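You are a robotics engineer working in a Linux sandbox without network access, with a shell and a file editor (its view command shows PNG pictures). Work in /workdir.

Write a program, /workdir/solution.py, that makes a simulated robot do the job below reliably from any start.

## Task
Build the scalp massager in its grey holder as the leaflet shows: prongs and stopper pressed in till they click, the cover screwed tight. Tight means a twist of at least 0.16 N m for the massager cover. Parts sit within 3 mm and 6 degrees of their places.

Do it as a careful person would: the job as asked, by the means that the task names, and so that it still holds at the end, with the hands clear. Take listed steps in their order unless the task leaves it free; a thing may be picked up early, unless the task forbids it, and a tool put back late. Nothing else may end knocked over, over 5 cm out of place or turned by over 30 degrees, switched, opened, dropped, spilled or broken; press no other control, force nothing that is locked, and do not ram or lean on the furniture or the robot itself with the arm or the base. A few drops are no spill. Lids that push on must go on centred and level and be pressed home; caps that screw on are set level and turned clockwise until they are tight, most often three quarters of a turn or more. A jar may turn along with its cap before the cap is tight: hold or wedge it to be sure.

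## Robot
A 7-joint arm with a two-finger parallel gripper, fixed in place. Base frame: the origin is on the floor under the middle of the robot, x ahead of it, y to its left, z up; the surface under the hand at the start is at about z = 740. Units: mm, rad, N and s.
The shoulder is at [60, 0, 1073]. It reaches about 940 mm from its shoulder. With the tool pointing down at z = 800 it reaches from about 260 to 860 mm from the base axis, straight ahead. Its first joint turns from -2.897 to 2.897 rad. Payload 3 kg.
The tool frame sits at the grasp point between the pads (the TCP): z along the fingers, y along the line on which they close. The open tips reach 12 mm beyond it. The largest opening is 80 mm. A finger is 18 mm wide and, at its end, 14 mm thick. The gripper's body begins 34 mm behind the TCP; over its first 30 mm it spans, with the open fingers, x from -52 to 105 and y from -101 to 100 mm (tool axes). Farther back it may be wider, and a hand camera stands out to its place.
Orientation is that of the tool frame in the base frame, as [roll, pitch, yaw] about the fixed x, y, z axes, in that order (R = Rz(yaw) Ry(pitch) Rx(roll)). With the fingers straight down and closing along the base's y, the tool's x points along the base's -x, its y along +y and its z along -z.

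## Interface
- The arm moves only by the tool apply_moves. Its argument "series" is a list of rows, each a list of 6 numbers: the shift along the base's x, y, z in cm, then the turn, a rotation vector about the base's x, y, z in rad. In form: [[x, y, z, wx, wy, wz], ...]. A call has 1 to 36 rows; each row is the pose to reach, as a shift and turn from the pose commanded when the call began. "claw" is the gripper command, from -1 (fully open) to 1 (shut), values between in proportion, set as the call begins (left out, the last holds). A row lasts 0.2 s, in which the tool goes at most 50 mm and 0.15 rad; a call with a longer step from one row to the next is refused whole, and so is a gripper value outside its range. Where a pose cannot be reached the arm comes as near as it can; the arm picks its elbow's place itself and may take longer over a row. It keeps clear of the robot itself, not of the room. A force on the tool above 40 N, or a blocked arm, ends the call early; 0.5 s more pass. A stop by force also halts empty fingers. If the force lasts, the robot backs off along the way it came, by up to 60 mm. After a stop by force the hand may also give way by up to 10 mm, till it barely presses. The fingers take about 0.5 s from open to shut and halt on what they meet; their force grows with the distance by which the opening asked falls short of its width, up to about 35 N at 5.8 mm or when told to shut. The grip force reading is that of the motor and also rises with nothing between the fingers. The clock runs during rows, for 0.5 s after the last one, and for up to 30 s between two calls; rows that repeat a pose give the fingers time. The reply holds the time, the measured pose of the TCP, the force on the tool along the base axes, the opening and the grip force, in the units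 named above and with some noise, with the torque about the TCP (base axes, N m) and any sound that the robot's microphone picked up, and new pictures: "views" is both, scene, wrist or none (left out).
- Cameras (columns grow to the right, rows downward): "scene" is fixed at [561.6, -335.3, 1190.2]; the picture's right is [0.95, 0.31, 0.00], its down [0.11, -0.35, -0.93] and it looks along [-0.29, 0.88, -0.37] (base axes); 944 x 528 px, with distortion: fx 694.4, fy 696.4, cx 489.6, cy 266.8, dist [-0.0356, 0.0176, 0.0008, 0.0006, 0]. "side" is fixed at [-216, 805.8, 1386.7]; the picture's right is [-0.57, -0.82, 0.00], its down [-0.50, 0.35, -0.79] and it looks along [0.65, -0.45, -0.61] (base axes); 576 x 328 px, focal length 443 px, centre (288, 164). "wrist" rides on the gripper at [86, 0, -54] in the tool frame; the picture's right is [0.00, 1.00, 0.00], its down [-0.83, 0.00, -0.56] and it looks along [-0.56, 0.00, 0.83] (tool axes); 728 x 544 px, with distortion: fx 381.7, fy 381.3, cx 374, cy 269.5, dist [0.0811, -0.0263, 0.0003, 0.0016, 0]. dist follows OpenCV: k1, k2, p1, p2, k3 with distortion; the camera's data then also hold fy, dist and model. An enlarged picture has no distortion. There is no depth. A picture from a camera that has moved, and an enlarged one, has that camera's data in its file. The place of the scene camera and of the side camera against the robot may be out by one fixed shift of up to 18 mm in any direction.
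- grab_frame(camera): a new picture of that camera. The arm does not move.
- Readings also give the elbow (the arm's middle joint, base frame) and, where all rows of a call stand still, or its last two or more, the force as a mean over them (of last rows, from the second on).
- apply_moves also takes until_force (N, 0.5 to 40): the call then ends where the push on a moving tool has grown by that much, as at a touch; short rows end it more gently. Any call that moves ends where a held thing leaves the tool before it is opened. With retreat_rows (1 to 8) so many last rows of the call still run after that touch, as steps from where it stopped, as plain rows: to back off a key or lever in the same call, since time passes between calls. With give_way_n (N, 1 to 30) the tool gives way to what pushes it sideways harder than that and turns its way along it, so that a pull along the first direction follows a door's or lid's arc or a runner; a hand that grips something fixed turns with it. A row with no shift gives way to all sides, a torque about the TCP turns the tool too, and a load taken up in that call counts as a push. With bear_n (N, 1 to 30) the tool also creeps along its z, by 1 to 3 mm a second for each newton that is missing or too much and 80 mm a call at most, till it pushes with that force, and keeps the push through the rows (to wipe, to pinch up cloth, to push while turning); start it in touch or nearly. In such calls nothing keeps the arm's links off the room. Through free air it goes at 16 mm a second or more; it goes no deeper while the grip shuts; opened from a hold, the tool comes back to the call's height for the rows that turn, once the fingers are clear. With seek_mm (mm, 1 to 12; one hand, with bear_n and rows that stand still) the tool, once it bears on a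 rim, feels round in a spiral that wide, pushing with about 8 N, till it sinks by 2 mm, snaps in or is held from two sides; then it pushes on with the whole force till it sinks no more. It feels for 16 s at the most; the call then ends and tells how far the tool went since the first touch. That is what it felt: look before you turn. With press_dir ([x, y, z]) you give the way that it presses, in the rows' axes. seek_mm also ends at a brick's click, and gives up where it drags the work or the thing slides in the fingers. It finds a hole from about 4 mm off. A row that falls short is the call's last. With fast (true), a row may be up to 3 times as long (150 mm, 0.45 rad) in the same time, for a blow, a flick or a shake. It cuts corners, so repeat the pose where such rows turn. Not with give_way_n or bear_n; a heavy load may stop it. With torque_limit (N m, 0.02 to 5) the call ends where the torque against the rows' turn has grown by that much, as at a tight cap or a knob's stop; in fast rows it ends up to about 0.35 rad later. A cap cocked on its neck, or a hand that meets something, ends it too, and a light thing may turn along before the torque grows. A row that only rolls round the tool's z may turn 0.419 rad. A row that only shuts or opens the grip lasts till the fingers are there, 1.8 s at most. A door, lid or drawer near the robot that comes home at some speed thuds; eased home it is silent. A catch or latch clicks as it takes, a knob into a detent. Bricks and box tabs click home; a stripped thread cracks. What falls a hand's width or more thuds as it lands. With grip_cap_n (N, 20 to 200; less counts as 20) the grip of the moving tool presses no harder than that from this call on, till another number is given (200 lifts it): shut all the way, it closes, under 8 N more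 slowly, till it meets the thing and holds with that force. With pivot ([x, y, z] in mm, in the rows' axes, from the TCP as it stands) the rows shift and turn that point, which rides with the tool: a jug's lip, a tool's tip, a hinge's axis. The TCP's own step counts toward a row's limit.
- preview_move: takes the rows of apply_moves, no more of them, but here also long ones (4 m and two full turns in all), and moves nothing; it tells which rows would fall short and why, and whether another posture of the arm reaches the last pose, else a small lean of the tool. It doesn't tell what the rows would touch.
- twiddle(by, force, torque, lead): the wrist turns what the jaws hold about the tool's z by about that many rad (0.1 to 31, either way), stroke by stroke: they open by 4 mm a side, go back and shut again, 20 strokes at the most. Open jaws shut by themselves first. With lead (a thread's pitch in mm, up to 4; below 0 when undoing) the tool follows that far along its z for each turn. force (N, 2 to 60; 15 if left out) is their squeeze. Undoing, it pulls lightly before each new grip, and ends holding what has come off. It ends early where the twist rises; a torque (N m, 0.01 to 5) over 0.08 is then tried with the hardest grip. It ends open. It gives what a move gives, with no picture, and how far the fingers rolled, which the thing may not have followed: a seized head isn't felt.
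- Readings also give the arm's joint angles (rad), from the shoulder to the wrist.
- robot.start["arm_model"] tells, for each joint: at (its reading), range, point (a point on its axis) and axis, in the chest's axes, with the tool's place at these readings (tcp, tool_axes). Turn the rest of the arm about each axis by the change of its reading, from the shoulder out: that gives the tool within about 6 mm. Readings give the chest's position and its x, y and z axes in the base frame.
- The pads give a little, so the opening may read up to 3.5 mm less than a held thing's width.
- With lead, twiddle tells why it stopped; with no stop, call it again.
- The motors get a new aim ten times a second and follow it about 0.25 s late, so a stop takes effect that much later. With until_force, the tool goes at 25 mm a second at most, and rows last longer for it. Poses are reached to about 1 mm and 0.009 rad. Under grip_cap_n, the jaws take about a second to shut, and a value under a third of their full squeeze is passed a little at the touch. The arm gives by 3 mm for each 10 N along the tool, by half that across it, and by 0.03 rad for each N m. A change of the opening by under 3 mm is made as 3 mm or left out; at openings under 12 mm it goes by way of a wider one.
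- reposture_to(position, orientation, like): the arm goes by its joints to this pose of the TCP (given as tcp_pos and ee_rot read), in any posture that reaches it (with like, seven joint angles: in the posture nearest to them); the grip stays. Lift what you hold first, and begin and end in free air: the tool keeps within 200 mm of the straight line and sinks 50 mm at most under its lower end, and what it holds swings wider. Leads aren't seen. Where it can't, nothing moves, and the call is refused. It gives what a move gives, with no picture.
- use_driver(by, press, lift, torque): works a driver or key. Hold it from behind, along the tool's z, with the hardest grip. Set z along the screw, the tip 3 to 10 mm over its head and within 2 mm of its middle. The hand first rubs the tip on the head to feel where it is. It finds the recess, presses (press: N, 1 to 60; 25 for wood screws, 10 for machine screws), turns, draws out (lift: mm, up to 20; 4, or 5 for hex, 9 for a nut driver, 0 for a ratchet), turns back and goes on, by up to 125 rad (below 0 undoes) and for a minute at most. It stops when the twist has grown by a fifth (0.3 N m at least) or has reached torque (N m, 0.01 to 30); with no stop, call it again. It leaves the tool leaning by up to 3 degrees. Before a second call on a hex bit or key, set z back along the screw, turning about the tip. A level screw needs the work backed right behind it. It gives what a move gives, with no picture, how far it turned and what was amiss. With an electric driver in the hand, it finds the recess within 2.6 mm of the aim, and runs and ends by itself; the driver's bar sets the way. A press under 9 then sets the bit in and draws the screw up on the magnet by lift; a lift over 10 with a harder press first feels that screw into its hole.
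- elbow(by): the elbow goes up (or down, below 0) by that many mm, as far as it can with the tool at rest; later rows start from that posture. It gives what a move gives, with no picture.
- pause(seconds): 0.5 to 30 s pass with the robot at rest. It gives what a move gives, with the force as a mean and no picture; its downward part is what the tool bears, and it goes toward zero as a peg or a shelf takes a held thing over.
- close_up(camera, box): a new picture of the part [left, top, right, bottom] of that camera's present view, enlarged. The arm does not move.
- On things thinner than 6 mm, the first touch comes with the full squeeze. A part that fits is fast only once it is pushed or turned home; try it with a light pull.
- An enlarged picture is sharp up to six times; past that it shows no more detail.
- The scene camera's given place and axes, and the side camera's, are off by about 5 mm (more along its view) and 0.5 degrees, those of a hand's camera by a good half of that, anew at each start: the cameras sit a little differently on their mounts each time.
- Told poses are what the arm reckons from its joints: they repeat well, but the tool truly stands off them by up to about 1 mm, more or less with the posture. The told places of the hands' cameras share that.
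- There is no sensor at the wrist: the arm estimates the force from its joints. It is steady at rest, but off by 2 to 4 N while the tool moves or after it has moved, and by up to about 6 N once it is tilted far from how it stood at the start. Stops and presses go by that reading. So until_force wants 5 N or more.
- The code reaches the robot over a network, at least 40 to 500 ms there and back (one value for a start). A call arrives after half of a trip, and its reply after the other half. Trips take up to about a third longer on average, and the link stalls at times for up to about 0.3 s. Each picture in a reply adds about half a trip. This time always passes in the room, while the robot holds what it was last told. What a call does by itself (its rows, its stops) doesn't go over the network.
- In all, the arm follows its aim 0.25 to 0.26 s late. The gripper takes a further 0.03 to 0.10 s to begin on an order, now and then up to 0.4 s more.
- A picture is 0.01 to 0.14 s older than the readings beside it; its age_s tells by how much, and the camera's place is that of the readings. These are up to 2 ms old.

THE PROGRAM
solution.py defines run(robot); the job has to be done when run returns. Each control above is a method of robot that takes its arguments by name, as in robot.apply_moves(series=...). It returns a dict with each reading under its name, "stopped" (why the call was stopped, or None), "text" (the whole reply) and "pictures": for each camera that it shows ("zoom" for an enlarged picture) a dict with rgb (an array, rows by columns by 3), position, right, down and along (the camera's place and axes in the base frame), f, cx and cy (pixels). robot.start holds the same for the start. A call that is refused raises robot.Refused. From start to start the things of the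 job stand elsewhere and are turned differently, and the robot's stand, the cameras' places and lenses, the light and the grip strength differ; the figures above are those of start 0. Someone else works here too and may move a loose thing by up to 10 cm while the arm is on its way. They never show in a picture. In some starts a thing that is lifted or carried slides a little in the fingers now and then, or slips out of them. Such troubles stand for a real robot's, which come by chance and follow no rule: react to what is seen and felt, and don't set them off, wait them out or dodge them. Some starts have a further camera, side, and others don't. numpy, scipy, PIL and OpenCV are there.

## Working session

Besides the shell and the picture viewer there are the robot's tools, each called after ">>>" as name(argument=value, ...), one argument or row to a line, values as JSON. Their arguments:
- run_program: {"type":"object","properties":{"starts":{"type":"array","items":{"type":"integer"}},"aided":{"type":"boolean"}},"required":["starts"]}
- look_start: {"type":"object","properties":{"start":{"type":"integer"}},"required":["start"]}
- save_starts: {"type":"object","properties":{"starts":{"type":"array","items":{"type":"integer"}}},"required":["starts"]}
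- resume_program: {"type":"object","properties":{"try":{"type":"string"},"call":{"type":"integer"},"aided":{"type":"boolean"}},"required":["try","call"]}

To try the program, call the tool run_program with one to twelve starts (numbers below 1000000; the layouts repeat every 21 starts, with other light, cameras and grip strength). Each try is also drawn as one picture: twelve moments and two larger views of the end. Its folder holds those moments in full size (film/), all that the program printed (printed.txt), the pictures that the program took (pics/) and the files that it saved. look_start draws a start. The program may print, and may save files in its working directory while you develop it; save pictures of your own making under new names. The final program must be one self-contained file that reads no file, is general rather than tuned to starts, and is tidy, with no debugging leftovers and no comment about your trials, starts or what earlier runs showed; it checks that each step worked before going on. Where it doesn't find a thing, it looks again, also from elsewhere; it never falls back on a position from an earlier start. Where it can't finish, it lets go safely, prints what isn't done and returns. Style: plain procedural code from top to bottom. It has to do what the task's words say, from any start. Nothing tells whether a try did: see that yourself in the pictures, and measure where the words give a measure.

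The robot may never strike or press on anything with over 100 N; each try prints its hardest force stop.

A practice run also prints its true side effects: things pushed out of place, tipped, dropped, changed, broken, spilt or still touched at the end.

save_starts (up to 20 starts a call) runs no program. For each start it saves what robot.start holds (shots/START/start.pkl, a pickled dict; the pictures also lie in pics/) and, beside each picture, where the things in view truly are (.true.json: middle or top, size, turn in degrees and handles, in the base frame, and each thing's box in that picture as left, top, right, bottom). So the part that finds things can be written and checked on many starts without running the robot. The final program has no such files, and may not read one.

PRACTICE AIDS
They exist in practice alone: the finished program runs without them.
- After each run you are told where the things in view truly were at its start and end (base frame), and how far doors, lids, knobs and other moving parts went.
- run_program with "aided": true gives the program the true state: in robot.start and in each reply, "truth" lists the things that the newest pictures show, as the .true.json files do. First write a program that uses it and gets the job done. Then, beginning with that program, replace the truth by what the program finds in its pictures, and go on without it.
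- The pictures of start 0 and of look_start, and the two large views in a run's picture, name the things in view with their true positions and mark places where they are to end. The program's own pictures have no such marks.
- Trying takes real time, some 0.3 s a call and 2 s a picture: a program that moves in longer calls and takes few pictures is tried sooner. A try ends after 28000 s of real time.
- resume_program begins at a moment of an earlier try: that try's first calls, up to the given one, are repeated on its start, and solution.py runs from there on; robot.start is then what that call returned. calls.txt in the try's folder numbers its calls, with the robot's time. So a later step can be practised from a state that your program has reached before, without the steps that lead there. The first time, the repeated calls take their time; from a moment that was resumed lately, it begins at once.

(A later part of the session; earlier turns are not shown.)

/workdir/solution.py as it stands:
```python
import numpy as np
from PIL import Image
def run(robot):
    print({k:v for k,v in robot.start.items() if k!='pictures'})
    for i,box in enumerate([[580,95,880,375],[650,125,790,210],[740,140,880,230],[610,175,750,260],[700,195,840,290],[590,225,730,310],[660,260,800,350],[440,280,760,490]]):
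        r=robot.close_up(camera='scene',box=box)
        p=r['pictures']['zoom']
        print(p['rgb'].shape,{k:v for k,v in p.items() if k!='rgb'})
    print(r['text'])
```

```bash
cd /workdir; cat > /tmp/m.py <<'EOF'
import pickle, json, numpy as np, cv2, glob
ims=[];wr=[]
for s in range(20):
    d=pickle.load(open(f'shots/{s}/start.pkl','rb'))
    th={}
    for f in glob.glob(f'shots/{s}/pics/*.true.json'):
        for t in json.load(open(f))['things']:
            th[(t['name'],tuple(t.get('centre',[])))]=t
    if s>=7:
      print(s,d['tcp_pos'],list(d['pictures']))
      o=[]
      for k in sorted(th):
        t=th[k]
        if 'size' not in t: 
            if s==7: print(t)
            continue
        if t['name'].split()[-1] in ('prong','stopper','cover','tank','block','plate','leaflet','holder'):
            o.append(f"{t['name'].split()[-1]} {[int(x) for x in t['centre']]} {int(t['yaw'])}"+(f" t{t['tilt']}" if t['tilt'] not in (0,83) else ''))
      print('   ','; '.join(o))
    ims.append(d['pictures']['scene']['rgb']);wr.append(d['pictures']['wrist']['rgb'])
for j in range(0,20,4):
    a=[cv2.resize(i,(944,528)) for i in ims[j:j+4]]
    cv2.imwrite(f'/tmp/sc{j}.png',np.vstack([np.hstack(a[:2]),np.hstack(a[2:])])[:,:,::-1])
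a=[cv2.resize(i,(364,272),interpolation=cv2.INTER_AREA) for i in wr]
cv2.imwrite('/tmp/wr.png',np.vstack([np.hstack(a[i:i+5]) for i in range(0,20,5)])[:,:,::-1])
EOF
python3 /tmp/m.py
```

```text
7 [197.0, 505.1, 1025.4] ['scene', 'wrist', 'side']
{'name': 'pink mailer right inner wall', 'centre': [-137.0, 439.0, 741.0], 'handles': [[-116.0, 439.0, 741.0]], 'moves': 'turns', 'axis': [0.0, -1.0, 0.0], 'pivot': [-166.0, 439.0, 741.0], 'now': 0.0, 'shut_open': [90.0, 0.0], 'box': [289, 214, 343, 241]}
    stopper [525, 365, 783] 180; cover [538, 582, 774] -117; leaflet [348, 768, 873] 2; tank [253, 584, 776] -177; block [440, 365, 760] 0; plate [126, 473, 747] 17; prong [325, 628, 746] -20; prong [395, 618, 746] 11; prong [487, 477, 746] 18; prong [554, 318, 746] -55; prong [561, 454, 746] 3
8 [254.1, 345.5, 1028.2] ['scene', 'wrist', 'side']
    stopper [547, 355, 783] -176; cover [535, 455, 774] -71; tank [265, 594, 776] -103; block [462, 350, 760] 4; plate [133, 537, 747] 4; prong [120, 385, 746] -49; prong [301, 330, 746] -6; prong [366, 590, 746] 62; prong [372, 614, 746] 122; prong [461, 606, 746] 90
9 [376.1, -295.5, 1032.8] ['scene', 'wrist', 'side']
    stopper [588, -125, 783] 84; cover [816, -138, 774] 81; tank [782, 215, 776] -75; block [598, -41, 760] -96; plate [647, 215, 747] 145; prong [673, -49, 746] -129; prong [679, -143, 746] -81; prong [721, 105, 746] -103; prong [774, -65, 746] -114; prong [843, 113, 746] -95
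10 [57.8, 407.8, 1010.0] ['scene', 'wrist', 'side']
    stopper [453, 346, 783] 135; cover [582, 453, 774] -125; tank [346, 784, 776] -61; block [392, 407, 760] -45; plate [291, 554, 747] 53; prong [187, 600, 746] -20; prong [267, 438, 746] -82; prong [354, 632, 746] 75; prong [366, 504, 746] -154; prong [480, 654, 746] 78
11 [476.1, -91.1, 1023.3] ['scene', 'wrist', 'side']
    stopper [565, -175, 783] 90; cover [782, -171, 774] 46; tank [742, 108, 776] 134; block [565, -90, 760] -90; plate [544, 197, 747] 81; prong [530, 73, 746] 176; prong [555, -230, 746] -61; prong [665, -169, 746] -2; prong [768, 25, 750] 13 t72; prong [831, -37, 746] 5
12 [192.1, 518.6, 995.1] ['scene', 'wrist', 'side']
    stopper [700, 393, 783] -165; cover [739, 529, 774] -147; tank [373, 510, 776] -87; plate [361, 376, 747] 106; prong [317, 630, 746] 103; prong [463, 610, 746] 47; prong [563, 635, 746] 32; prong [624, 581, 746] 84; prong [786, 435, 746] -9
13 [272.5, -298.7, 1000.9] ['scene', 'wrist', 'side']
    stopper [346, -594, 783] 45; cover [511, -755, 774] 115; tank [665, -497, 776] -101; block [406, -534, 760] -135; plate [567, -394, 747] -123; prong [353, -513, 746] 22; prong [423, -656, 746] 153; prong [484, -627, 746] -96; prong [515, -495, 746] -76; prong [537, -499, 746] 146
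14 [474.2, 276.2, 1005.7] ['scene', 'wrist', 'side']
    stopper [539, 346, 783] 133; cover [688, 442, 774] -41; tank [549, 690, 776] -134; block [481, 407, 760] -47; plate [269, 626, 747] 157; prong [349, 526, 746] -44; prong [423, 604, 746] -126; prong [508, 286, 746] -110; prong [608, 411, 746] -142; prong [613, 611, 746] 134
15 [411.0, 258.2, 1035.8] ['scene', 'wrist', 'side']
    stopper [455, 313, 783] 45; cover [546, 221, 774] -120; tank [866, 398, 776] 139; block [515, 373, 760] -135; plate [694, 476, 747] -32; prong [383, 307, 746] -123; prong [448, 191, 746] -77; prong [593, 328, 746] 88; prong [681, 180, 746] 134 t82; prong [725, 196, 746] -8
16 [103.2, 361.8, 1097.6] ['scene', 'wrist', 'side']
    stopper [475, 415, 783] 180; cover [534, 594, 774] -53; tank [193, 618, 776] 180; block [390, 415, 760] 0; plate [79, 505, 747] 159; prong [191, 402, 746] -3; prong [246, 688, 746] -27; prong [407, 360, 746] -172; prong [488, 333, 745] -53 t80; prong [519, 491, 746] 49
17 [291.7, 399.3, 1003.0] ['scene', 'wrist', 'side']
    stopper [554, 244, 783] 135; cover [649, 328, 774] -110; tank [436, 604, 776] 61; block [494, 303, 760] -45; plate [375, 437, 747] -126; prong [443, 401, 746] -128; prong [466, 243, 746] -82; prong [558, 294, 746] 3; prong [565, 613, 746] 43; prong [702, 426, 746] -11
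18 [-25.5, 409.8, 1039.3] ['scene', 'wrist', 'side']
    stopper [530, 474, 783] 172; cover [479, 629, 774] -154; tank [339, 713, 776] -103; plate [130, 516, 747] 30; prong [243, 682, 746] -20; prong [252, 479, 746] -106; prong [319, 477, 746] -28; prong [336, 412, 746] -141; prong [468, 712, 746] 94
19 [165.3, 475.2, 1056.2] ['scene', 'wrist', 'side']
    stopper [405, 425, 783] 135; cover [578, 574, 774] 69; tank [407, 749, 776] -121; block [344, 485, 760] -45; plate [190, 713, 747] -55; prong [357, 658, 746] -60; prong [383, 579, 747] -52 t91; prong [455, 365, 746] -88; prong [497, 494, 746] -60; prong [715, 564, 745] -101 t80
```

View /tmp/sc0.png

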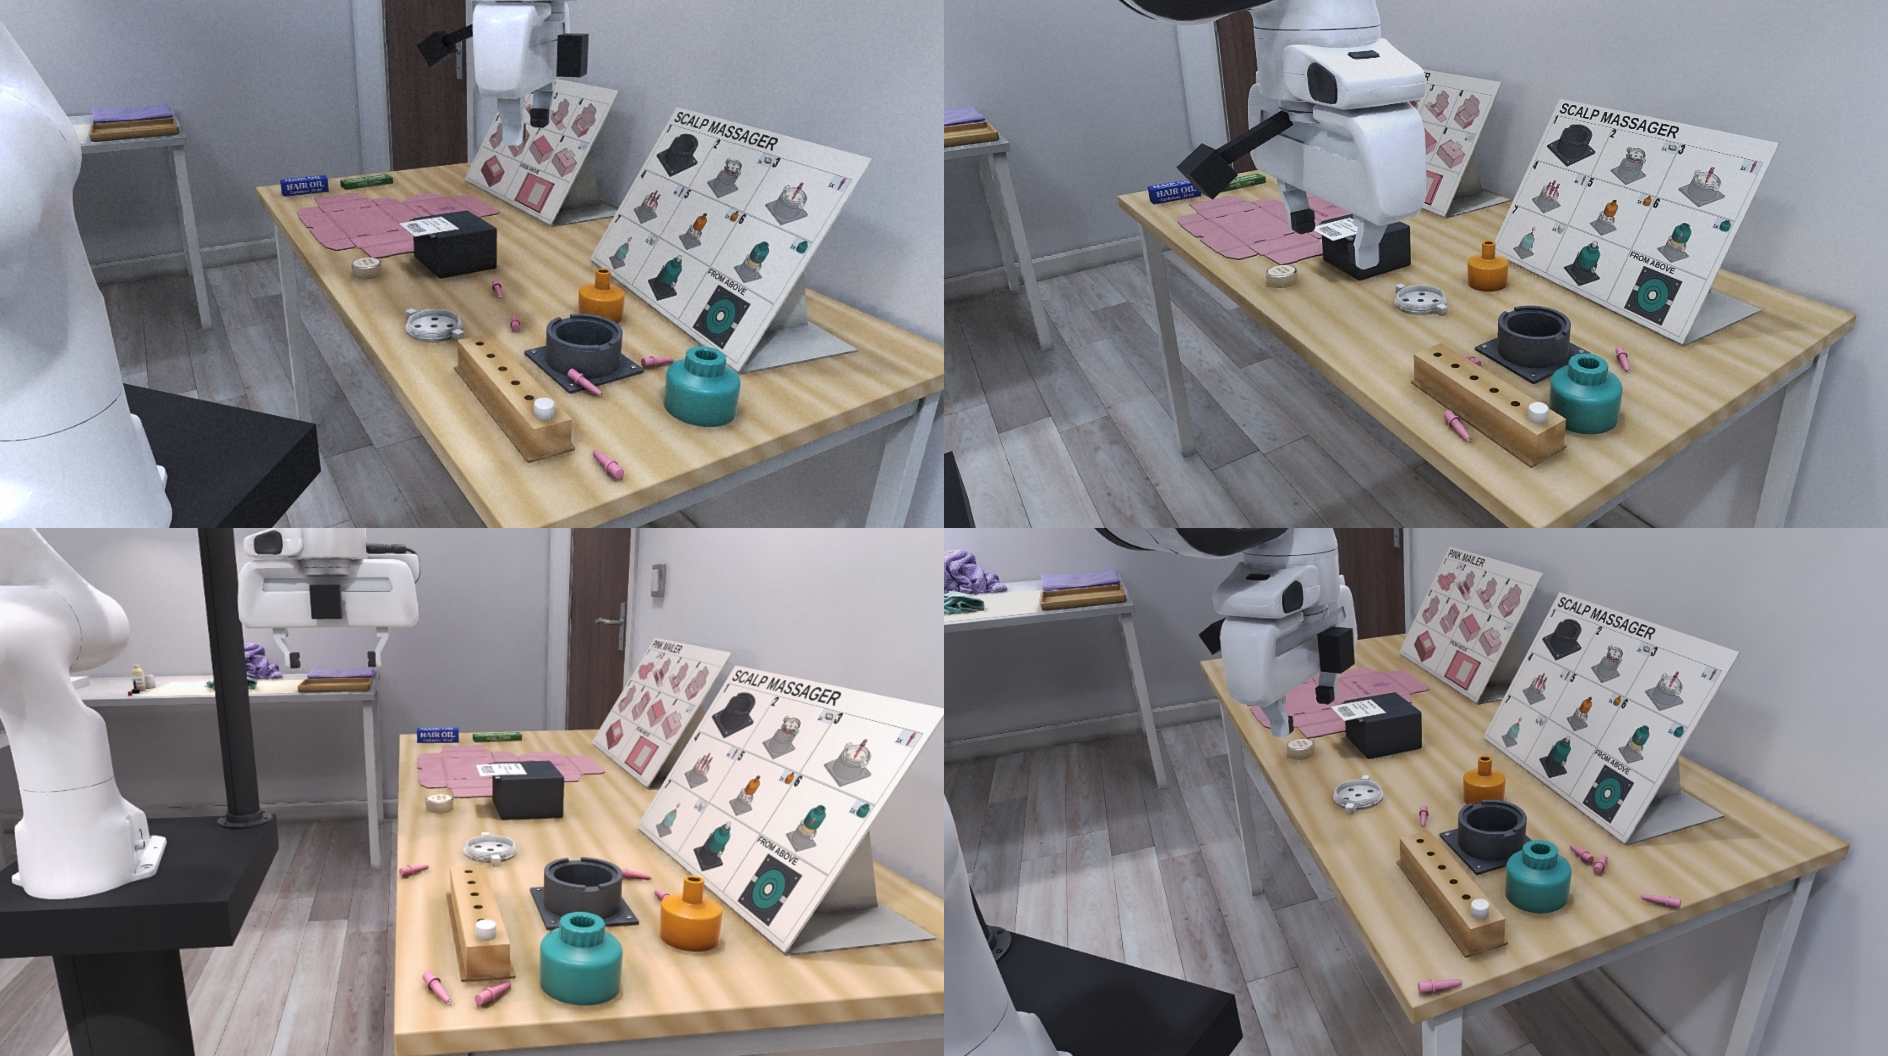

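View /tmp/sc4.png

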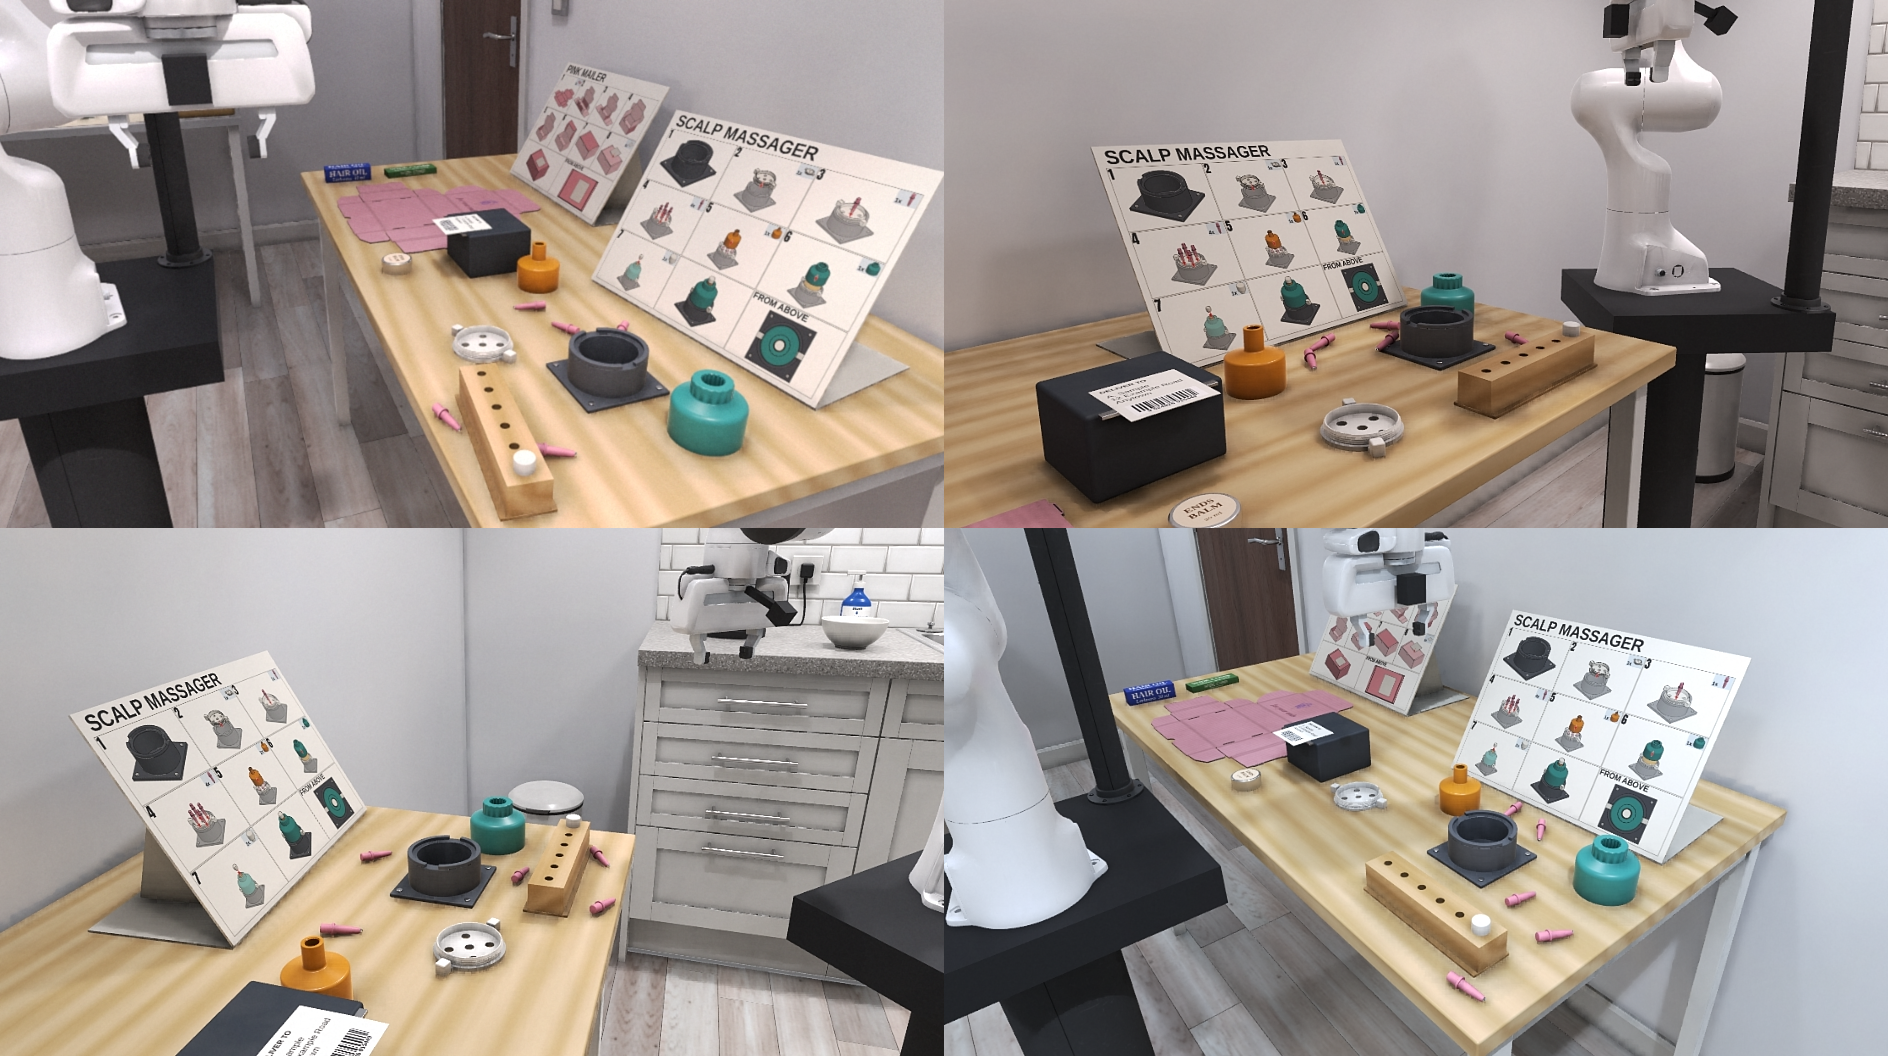

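View /tmp/wr.png

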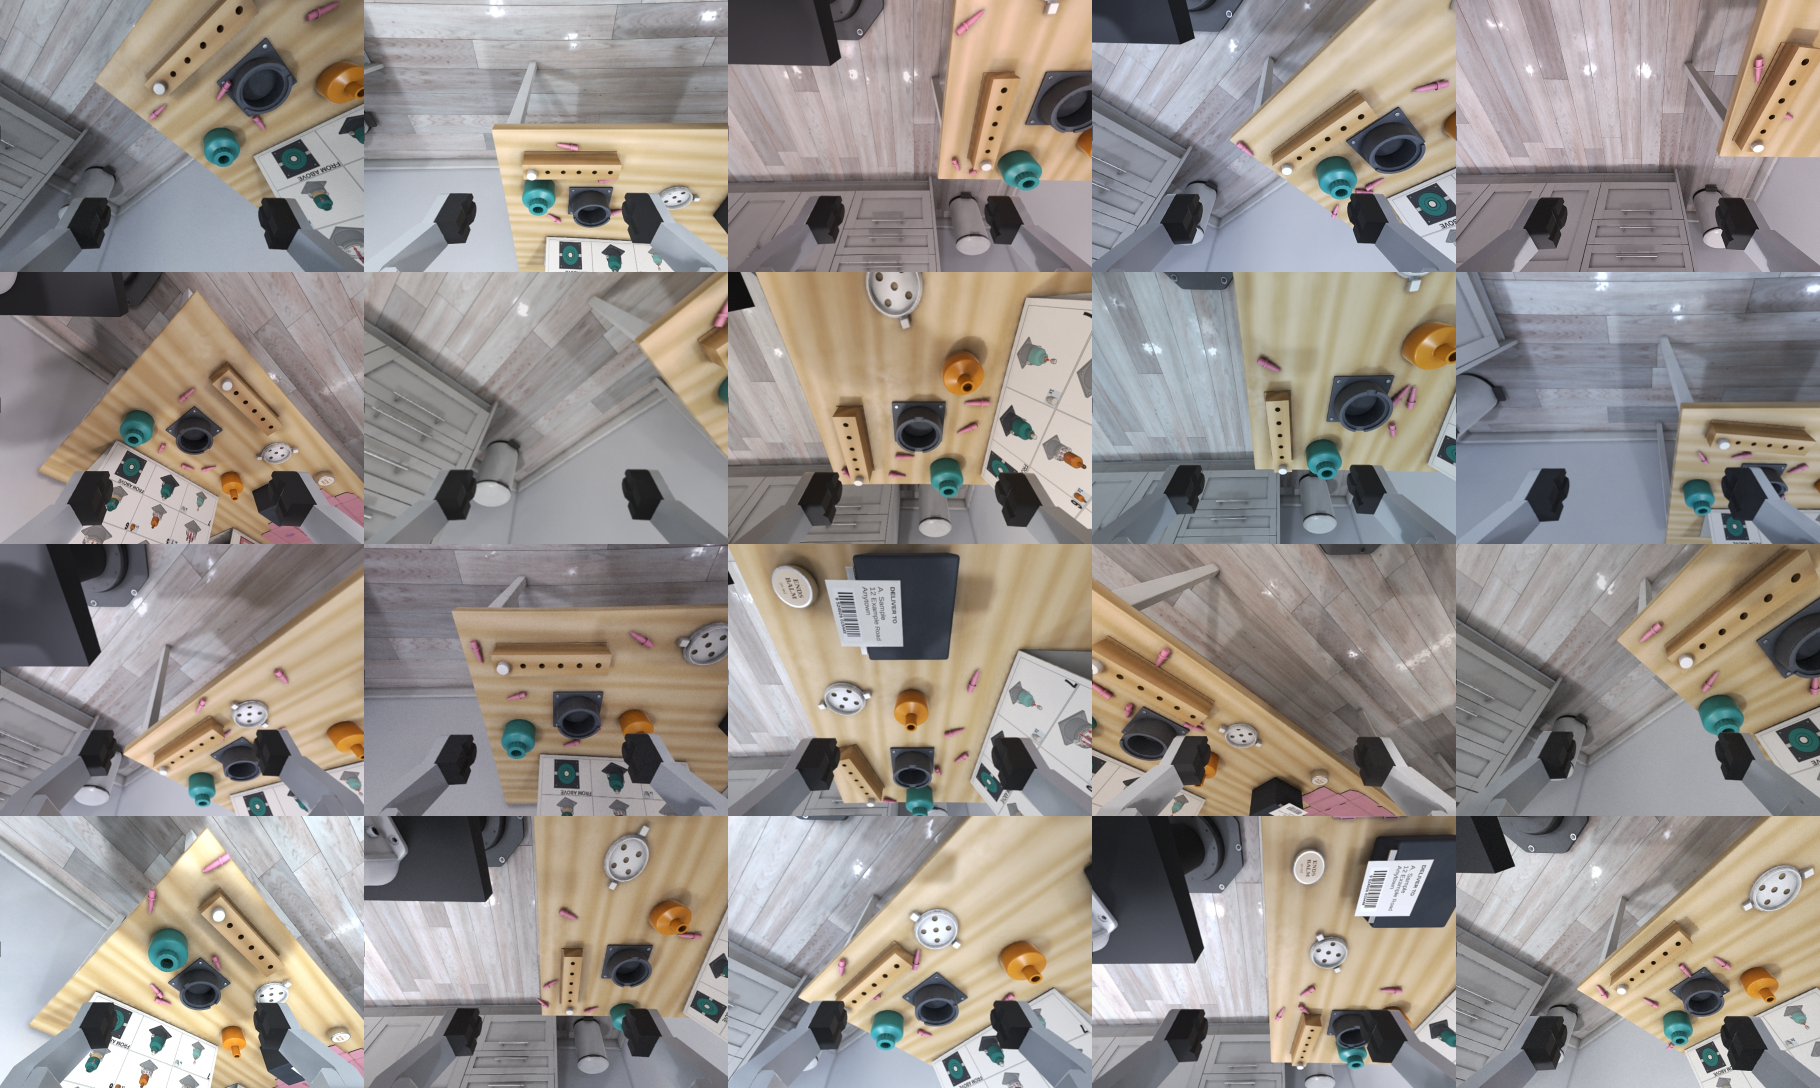

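```bash
cd /workdir; cat > /tmp/m2.py <<'EOF'
import pickle, json, numpy as np, cv2, glob
ims=[]
for s in range(8,20):
    d=pickle.load(open(f'shots/{s}/start.pkl','rb'))
    ims.append(cv2.resize(d['pictures']['scene']['rgb'],(630,352),interpolation=cv2.INTER_AREA))
cv2.imwrite('/tmp/sc.png',np.vstack([np.hstack(ims[i:i+3]) for i in range(0,12,3)])[:,:,::-1])
for s in range(20):
    d=pickle.load(open(f'shots/{s}/start.pkl','rb'))
    p=d['pictures']['wrist']; q=d['pictures']['scene']
    print(s,p['f'],p['cx'],p['cy'],p.get('dist'),q['f'],q['rgb'].shape[:2], np.round(d['arm_model']['point'][0]))
EOF
python3 /tmp/m2.py
```

```text
0 381.7 374.0 269.5 [ 0.0811 -0.0263  0.0003  0.0016  0.    ] 694.4 (528, 944) [60.  0.  0.]
1 381.7 374.0 269.5 [ 0.0811 -0.0263  0.0003  0.0016  0.    ] 694.4 (528, 944) [60.  0.  0.]
2 381.7 374.0 269.5 [ 0.0811 -0.0263  0.0003  0.0016  0.    ] 694.4 (528, 944) [60.  0.  0.]
3 381.7 374.0 269.5 [ 0.0811 -0.0263  0.0003  0.0016  0.    ] 673.5 (528, 944) [60.  0.  0.]
4 381.7 374.0 269.5 [ 0.0811 -0.0263  0.0003  0.0016  0.    ] 694.4 (528, 944) [60.  0.  0.]
5 381.7 374.0 269.5 [ 0.0811 -0.0263  0.0003  0.0016  0.    ] 691.0 (528, 944) [60.  0.  0.]
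6 381.7 374.0 269.5 [ 0.0811 -0.0263  0.0003  0.0016  0.    ] 694.4 (528, 944) [60.  0.  0.]
7 381.7 374.0 269.5 [ 0.0811 -0.0263  0.0003  0.0016  0.    ] 617.9 (528, 944) [60.  0.  0.]
8 381.7 374.0 269.5 [ 0.0811 -0.0263  0.0003  0.0016  0.    ] 694.4 (528, 944) [60.  0.  0.]
9 381.7 374.0 269.5 [ 0.0811 -0.0263  0.0003  0.0016  0.    ] 669.7 (528, 944) [60.  0.  0.]
10 381.7 374.0 269.5 [ 0.0811 -0.0263  0.0003  0.0016  0.    ] 694.4 (528, 944) [60.  0.  0.]
11 381.7 374.0 269.5 [ 0.0811 -0.0263  0.0003  0.0016  0.    ] 685.2 (528, 944) [60.  0.  0.]
12 381.7 374.0 269.5 [ 0.0811 -0.0263  0.0003  0.0016  0.    ] 632.2 (528, 944) [60.  0.  0.]
13 381.7 374.0 269.5 [ 0.0811 -0.0263  0.0003  0.0016  0.    ] 694.4 (528, 944) [60.  0.  0.]
14 381.7 374.0 269.5 [ 0.0811 -0.0263  0.0003  0.0016  0.    ] 630.2 (528, 944) [60.  0.  0.]
15 381.7 374.0 269.5 [ 0.0811 -0.0263  0.0003  0.0016  0.    ] 694.4 (528, 944) [60.  0.  0.]
16 381.7 374.0 269.5 [ 0.0811 -0.0263  0.0003  0.0016  0.    ] 694.4 (528, 944) [60.  0.  0.]
17 381.7 374.0 269.5 [ 0.0811 -0.0263  0.0003  0.0016  0.    ] 694.4 (528, 944) [60.  0.  0.]
18 381.7 374.0 269.5 [ 0.0811 -0.0263  0.0003  0.0016  0.    ] 694.4 (528, 944) [60.  0.  0.]
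19 381.7 374.0 269.5 [ 0.0811 -0.0263  0.0003  0.0016  0.    ] 694.4 (528, 944) [60.  0.  0.]
```

View /tmp/sc.png

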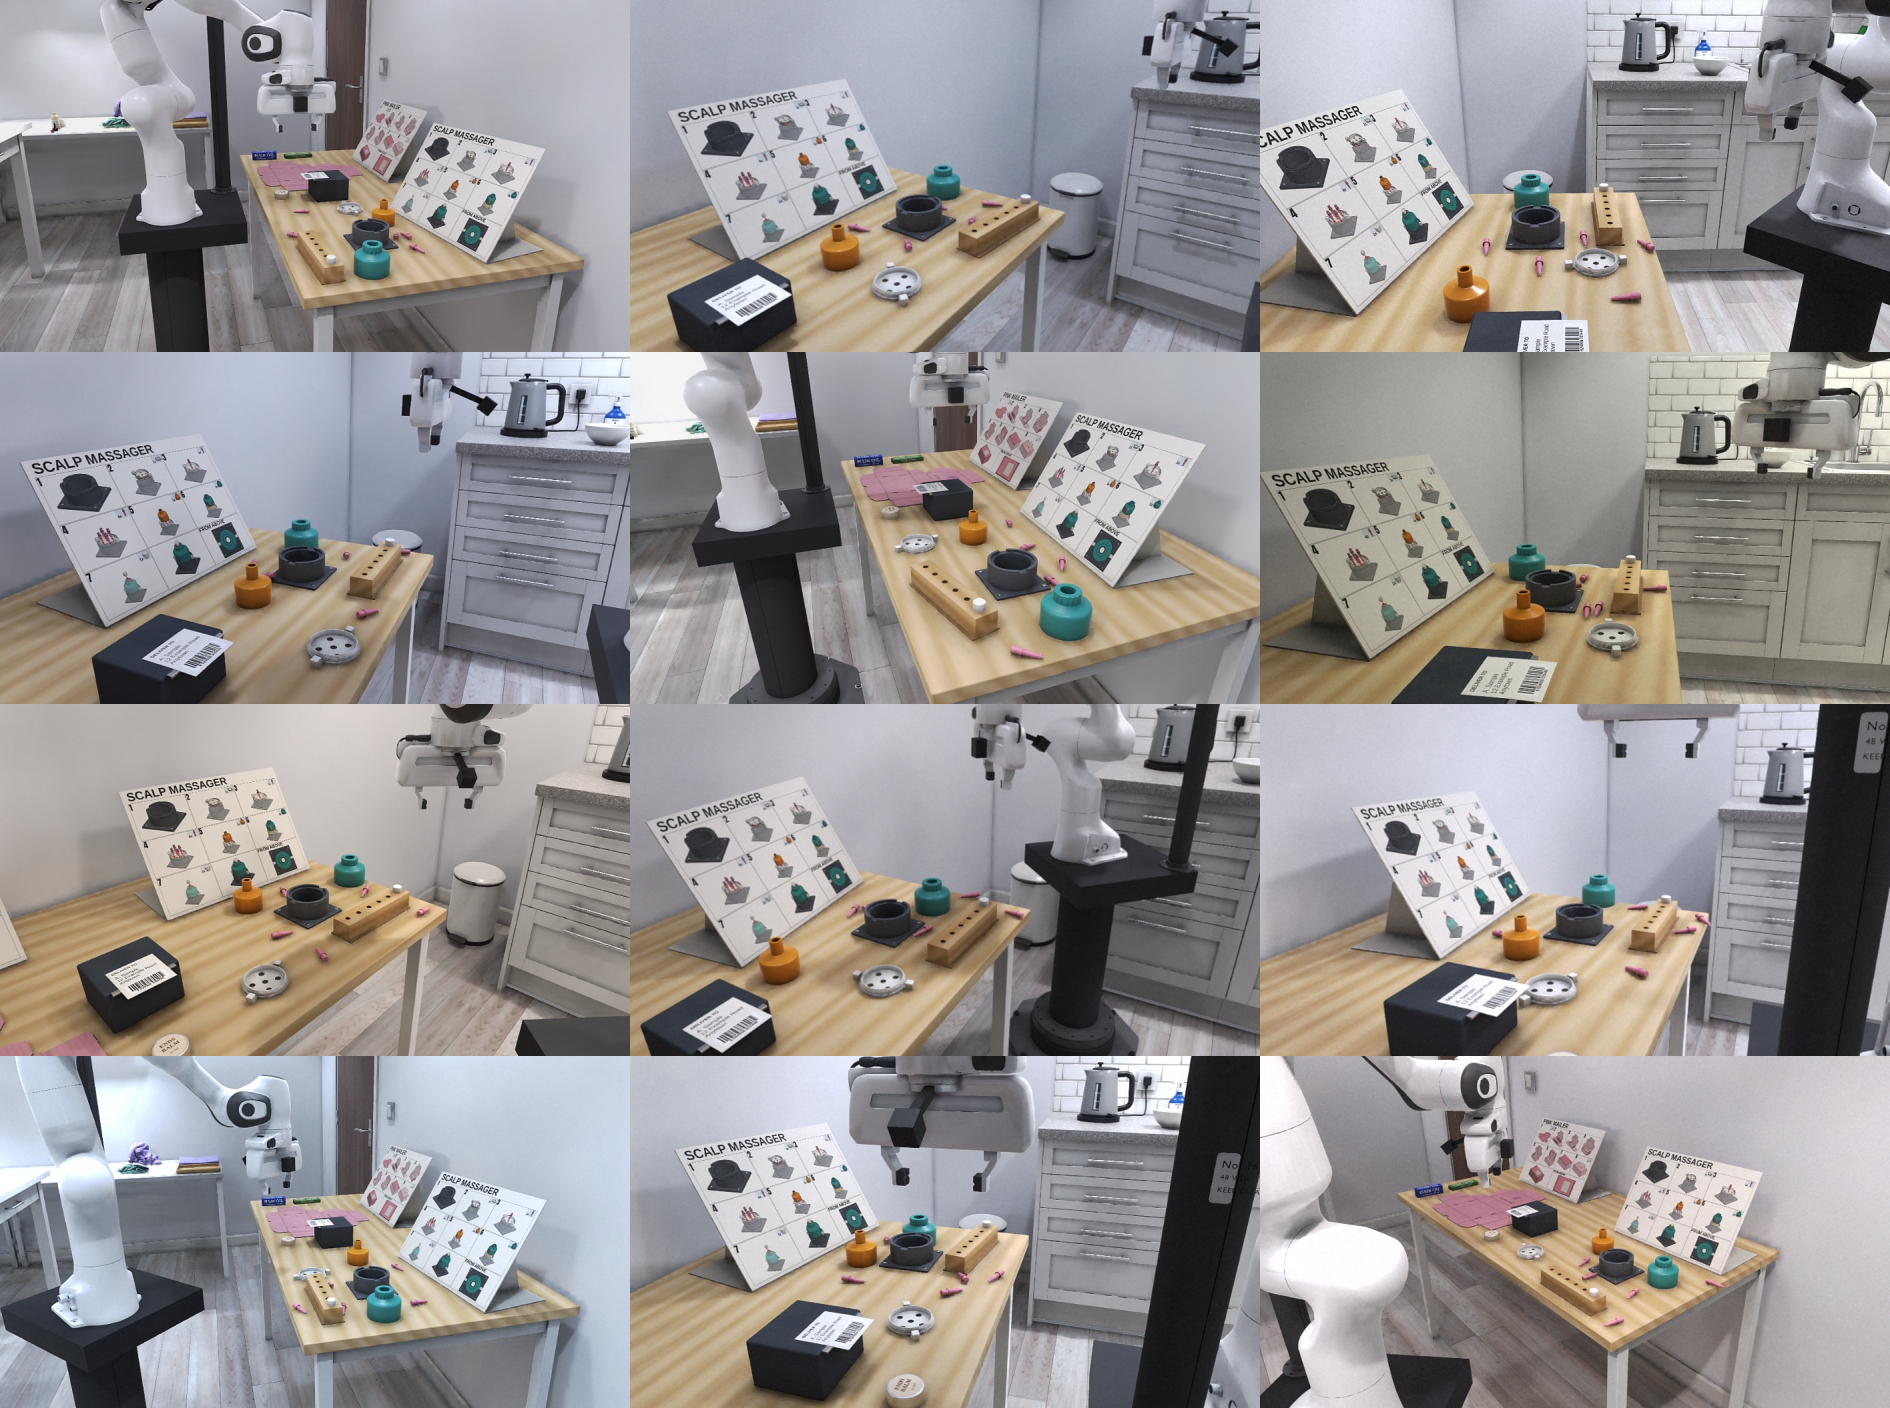

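```bash
mkdir -p /workdir/dev; cd /workdir; cat > dev/x0.py <<'EOF'
import numpy as np, pickle
from scipy.spatial.transform import Rotation as Rot
S={}
def note(r):
    S['r']=r; S['p']=np.array(r['tcp_pos'],float); S['R']=Rot.from_euler('xyz',r['ee_rot']).as_matrix(); return r
def go(robot,p,R=None,step=40,turn=0.13,**kw):
    R=S['R'] if R is None else R
    while True:
        d=np.array(p,float)-S['p']; w=Rot.from_matrix(R@S['R'].T).as_rotvec()
        n=int(max(np.linalg.norm(d)/step,np.linalg.norm(w)/turn))+1
        rows=[list(d*(i+1)/n/10)+list(w*(i+1)/n) for i in range(min(n,36))]
        r=note(robot.apply_moves(series=rows,**kw))
        if n<=36 or r['stopped']: break
    if r['stopped']: print('STOP',r['stopped'])
    return r
def down(yaw,tilt=0):
    """tool x points along azimuth yaw; tilt>0 raises the camera side"""
    return Rot.from_euler('z',yaw,degrees=True).as_matrix()@np.diag([1,-1,-1.])@Rot.from_euler('y',tilt,degrees=True).as_matrix()
LOG=[]
def snap(robot,cam='wrist',box=None,tag=''):
    r=robot.close_up(camera=cam,box=[int(b) for b in box]) if box is not None else robot.grab_frame(camera=cam)
    p=r['pictures']['zoom' if box is not None else cam]
    LOG.append(dict(tag=tag,pic=p,p=S['p'],R=S['R'],q=S['r']['joint angles'],opening=S['r']['opening']))
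    return p
def proj(pic,X):
    d=np.atleast_2d(X)-pic['position']; z=d@pic['along']
    return np.c_[d@pic['right']/z*pic['f']+pic['cx'],d@pic['down']/z*pic['f']+pic['cy']]
def aim(robot,X,dist,yaw,tilt):
    R=down(yaw,tilt); c=np.array(X,float)-dist*(R@np.array([-.56,0,.83]))
    go(robot,c-R@np.array([86,0,-54.]),R)
def save(): pickle.dump(LOG,open('log.pkl','wb'))
EOF
cat dev/x0.py > solution.py; cat >> solution.py <<'EOF'
def run(robot):
    note(robot.start)
    sc=robot.start['pictures']['scene']; print({k:v for k,v in sc.items() if k!='rgb'})
    c=sc['position']
    P=np.array([330,430,c[2]-60])
    a=np.degrees(np.arctan2(c[1]-P[1],c[0]-P[0]))
    for yaw,claw in((a+180,-1),(a+180,1),(a+90,1),(a+90,-1)):
        r=go(robot,P,down(yaw),claw=claw); go(robot,P,down(yaw))
        print(S['r']['text'])
        u=proj(sc,P+[0,0,70])[0]
        snap(robot,'scene',[u[0]-130,max(0,u[1]-120),u[0]+130,u[1]+110],'hand')
        u=proj(sc,P+[0,0,20])[0]
        snap(robot,'scene',[u[0]-70,max(0,u[1]-45),u[0]+70,u[1]+45],'fingers')
        snap(robot,'wrist')
    save()
EOF
```

```text
(no output)
```

>>> run_program(
  starts=[2],
)

```text
start 2: the program ran to its end; ended at 16 s after 20 calls; force stops 0; side effects: none; picture: runs/003_start2/film.png
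truly, at the start (base frame, mm): prong plate middle [31.0, 570.0, 747.0], turned 2.0 degrees; oil tank middle [321.0, 763.0, 776.0], turned -161.0 degrees; roller prong middle [414.0, 528.0, 746.0], turned 68.0 degrees; roller prong middle [224.0, 767.0, 746.0], turned 118.0 degrees; roller prong middle [95.0, 456.0, 746.0], turned -168.0 degrees; roller prong middle [402.0, 473.0, 746.0], turned -39.0 degrees; roller prong middle [152.0, 753.0, 746.0], turned 9.0 degrees; massager cover middle [398.0, 616.0, 774.0], turned 9.0 degrees; filler stopper middle [364.0, 525.0, 783.0], turned -179.0 degrees; prong block middle [279.0, 523.0, 760.0], turned 1.0 degrees
truly, at the end (base frame, mm): prong plate middle [31.0, 570.0, 747.0], turned 2.0 degrees; oil tank middle [321.0, 763.0, 776.0], turned -161.0 degrees; roller prong middle [414.0, 528.0, 746.0], turned 68.0 degrees; roller prong middle [224.0, 767.0, 746.0], turned 118.0 degrees; roller prong middle [95.0, 456.0, 746.0], turned -168.0 degrees; roller prong middle [402.0, 473.0, 746.0], turned -39.0 degrees; roller prong middle [152.0, 753.0, 746.0], turned 9.0 degrees; massager cover middle [398.0, 616.0, 774.0], turned 9.0 degrees; filler stopper middle [364.0, 525.0, 783.0], turned -179.0 degrees; prong block middle [279.0, 523.0, 760.0], turned 1.0 degrees
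{'position': array([ 997.1,  444.2, 1126. ]), 'right': array([0.1155, 0.9933, 0.    ]), 'down': array([ 0.2893, -0.0336, -0.9566]), 'along': array([-0.9502,  0.1105, -0.2913]), 'f': 694.4, 'cx': 489.6, 'cy': 266.8, 'fy': 696.4, 'dist': array([-0.0356,  0.0176,  0.0008,  0.0006,  0.    ]), 'model': 'radial', 'age_s': 0.032}
time_s: 2.8
tcp_pos: [329.7, 430.1, 1067.3]
ee_rot: [-3.14, 0.007, -3.121]
ft_force: [0.3, 0.3, -0.2]
ft_torque: [0.05, -0.07, -0.08]
opening: 80.0
gripper_force: 0.0
joint angles: [1.161, -0.115, -0.145, 2.213, -0.026, 1.04, 1.011]
elbow: [89.0, 36.2, 1396.1]
joints allow a turn about the tool's z of: [1.047, -4.712]
chest position: [0.0, 0.1, 1072.9]
chest axes: [[1.0, 0.0, 0.0], [0.0, 1.0, 0.0], [0.0, 0.0, 1.0]]
time_s: 6.0
tcp_pos: [330.0, 430.3, 1065.3]
ee_rot: [3.138, 0.0, -3.121]
ft_force: [0.0, 1.2, -0.5]
ft_torque: [0.05, -0.13, -0.11]
opening: 0.0
gripper_force: 23.6
joint angles: [1.159, -0.113, -0.145, 2.215, -0.016, 1.035, 1.002]
elbow: [88.7, 36.9, 1396.3]
joints allow a turn about the tool's z of: [1.047, -4.712]
chest position: [0.0, 0.1, 1072.9]
chest axes: [[1.0, 0.0, 0.0], [0.0, 1.0, 0.0], [0.0, 0.0, 1.0]]
time_s: 11.7
tcp_pos: [329.9, 429.9, 1066.5]
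ee_rot: [-3.137, -0.007, 1.632]
ft_force: [-0.4, 0.6, -0.1]
ft_torque: [-0.09, -0.1, -0.06]
opening: 0.0
gripper_force: 23.7
joint angles: [-0.452, -0.567, 1.307, 2.18, 0.6, 1.196, 2.072]
elbow: [-40.9, 138.0, 1351.2]
joints allow a turn about the tool's z of: [0.0, -6.109]
chest position: [0.0, 0.1, 1072.9]
chest axes: [[1.0, 0.0, 0.0], [0.0, 1.0, 0.0], [0.0, 0.0, 1.0]]
time_s: 14.9
tcp_pos: [329.9, 429.9, 1066.5]
ee_rot: [-3.137, -0.007, 1.632]
ft_force: [-0.3, 0.7, -0.1]
ft_torque: [-0.1, -0.1, -0.05]
opening: 80.0
gripper_force: 0.0
joint angles: [-0.452, -0.567, 1.307, 2.18, 0.6, 1.196, 2.072]
elbow: [-40.9, 138.0, 1351.2]
joints allow a turn about the tool's z of: [0.0, -6.109]
chest position: [0.0, 0.1, 1072.9]
chest axes: [[1.0, 0.0, 0.0], [0.0, 1.0, 0.0], [0.0, 0.0, 1.0]]
```

```bash
cd /workdir; ls runs/003_start2 runs/003_start2/pics | head -50; cat > dev/mont.py <<'EOF'
import sys,cv2,numpy as np
def mont(ims,out,cols=2,w=940):
    ims=[cv2.imread(i) if isinstance(i,str) else i for i in ims]
    ims=[cv2.resize(i,(w,int(i.shape[0]*w/i.shape[1])),interpolation=cv2.INTER_AREA) if i.shape[1]!=w else i for i in ims]
    h=max(i.shape[0] for i in ims)
    ims=[np.pad(i,((0,h-i.shape[0]),(0,0),(0,0))) for i in ims]
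    while len(ims)%cols: ims.append(np.zeros_like(ims[0]))
    cv2.imwrite(out,np.vstack([np.hstack(ims[i:i+cols]) for i in range(0,len(ims),cols)]))
if __name__=='__main__':
    mont(sys.argv[4:],sys.argv[1],int(sys.argv[2]),int(sys.argv[3]))
EOF
cd runs/003_start2/pics; python3 /workdir/dev/mont.py /tmp/a.png 2 944 $(ls *zoom.png | sed -n '1p;5p;2p;4p;6p;8p')
```

```text
runs/003_start2:
calls.txt
film
film.png
log.pkl
pics
printed.txt
solution.py

runs/003_start2/pics:
000_scene.json
000_scene.png
000_side.json
000_side.png
000_wrist.json
000_wrist.png
003_zoom.json
003_zoom.png
004_zoom.json
004_zoom.png
005_wrist.json
005_wrist.png
009_zoom.json
009_zoom.png
010_zoom.json
010_zoom.png
011_wrist.json
011_wrist.png
015_zoom.json
015_zoom.png
016_zoom.json
016_zoom.png
017_wrist.json
017_wrist.png
020_zoom.json
020_zoom.png
021_zoom.json
021_zoom.png
022_wrist.json
022_wrist.png
```

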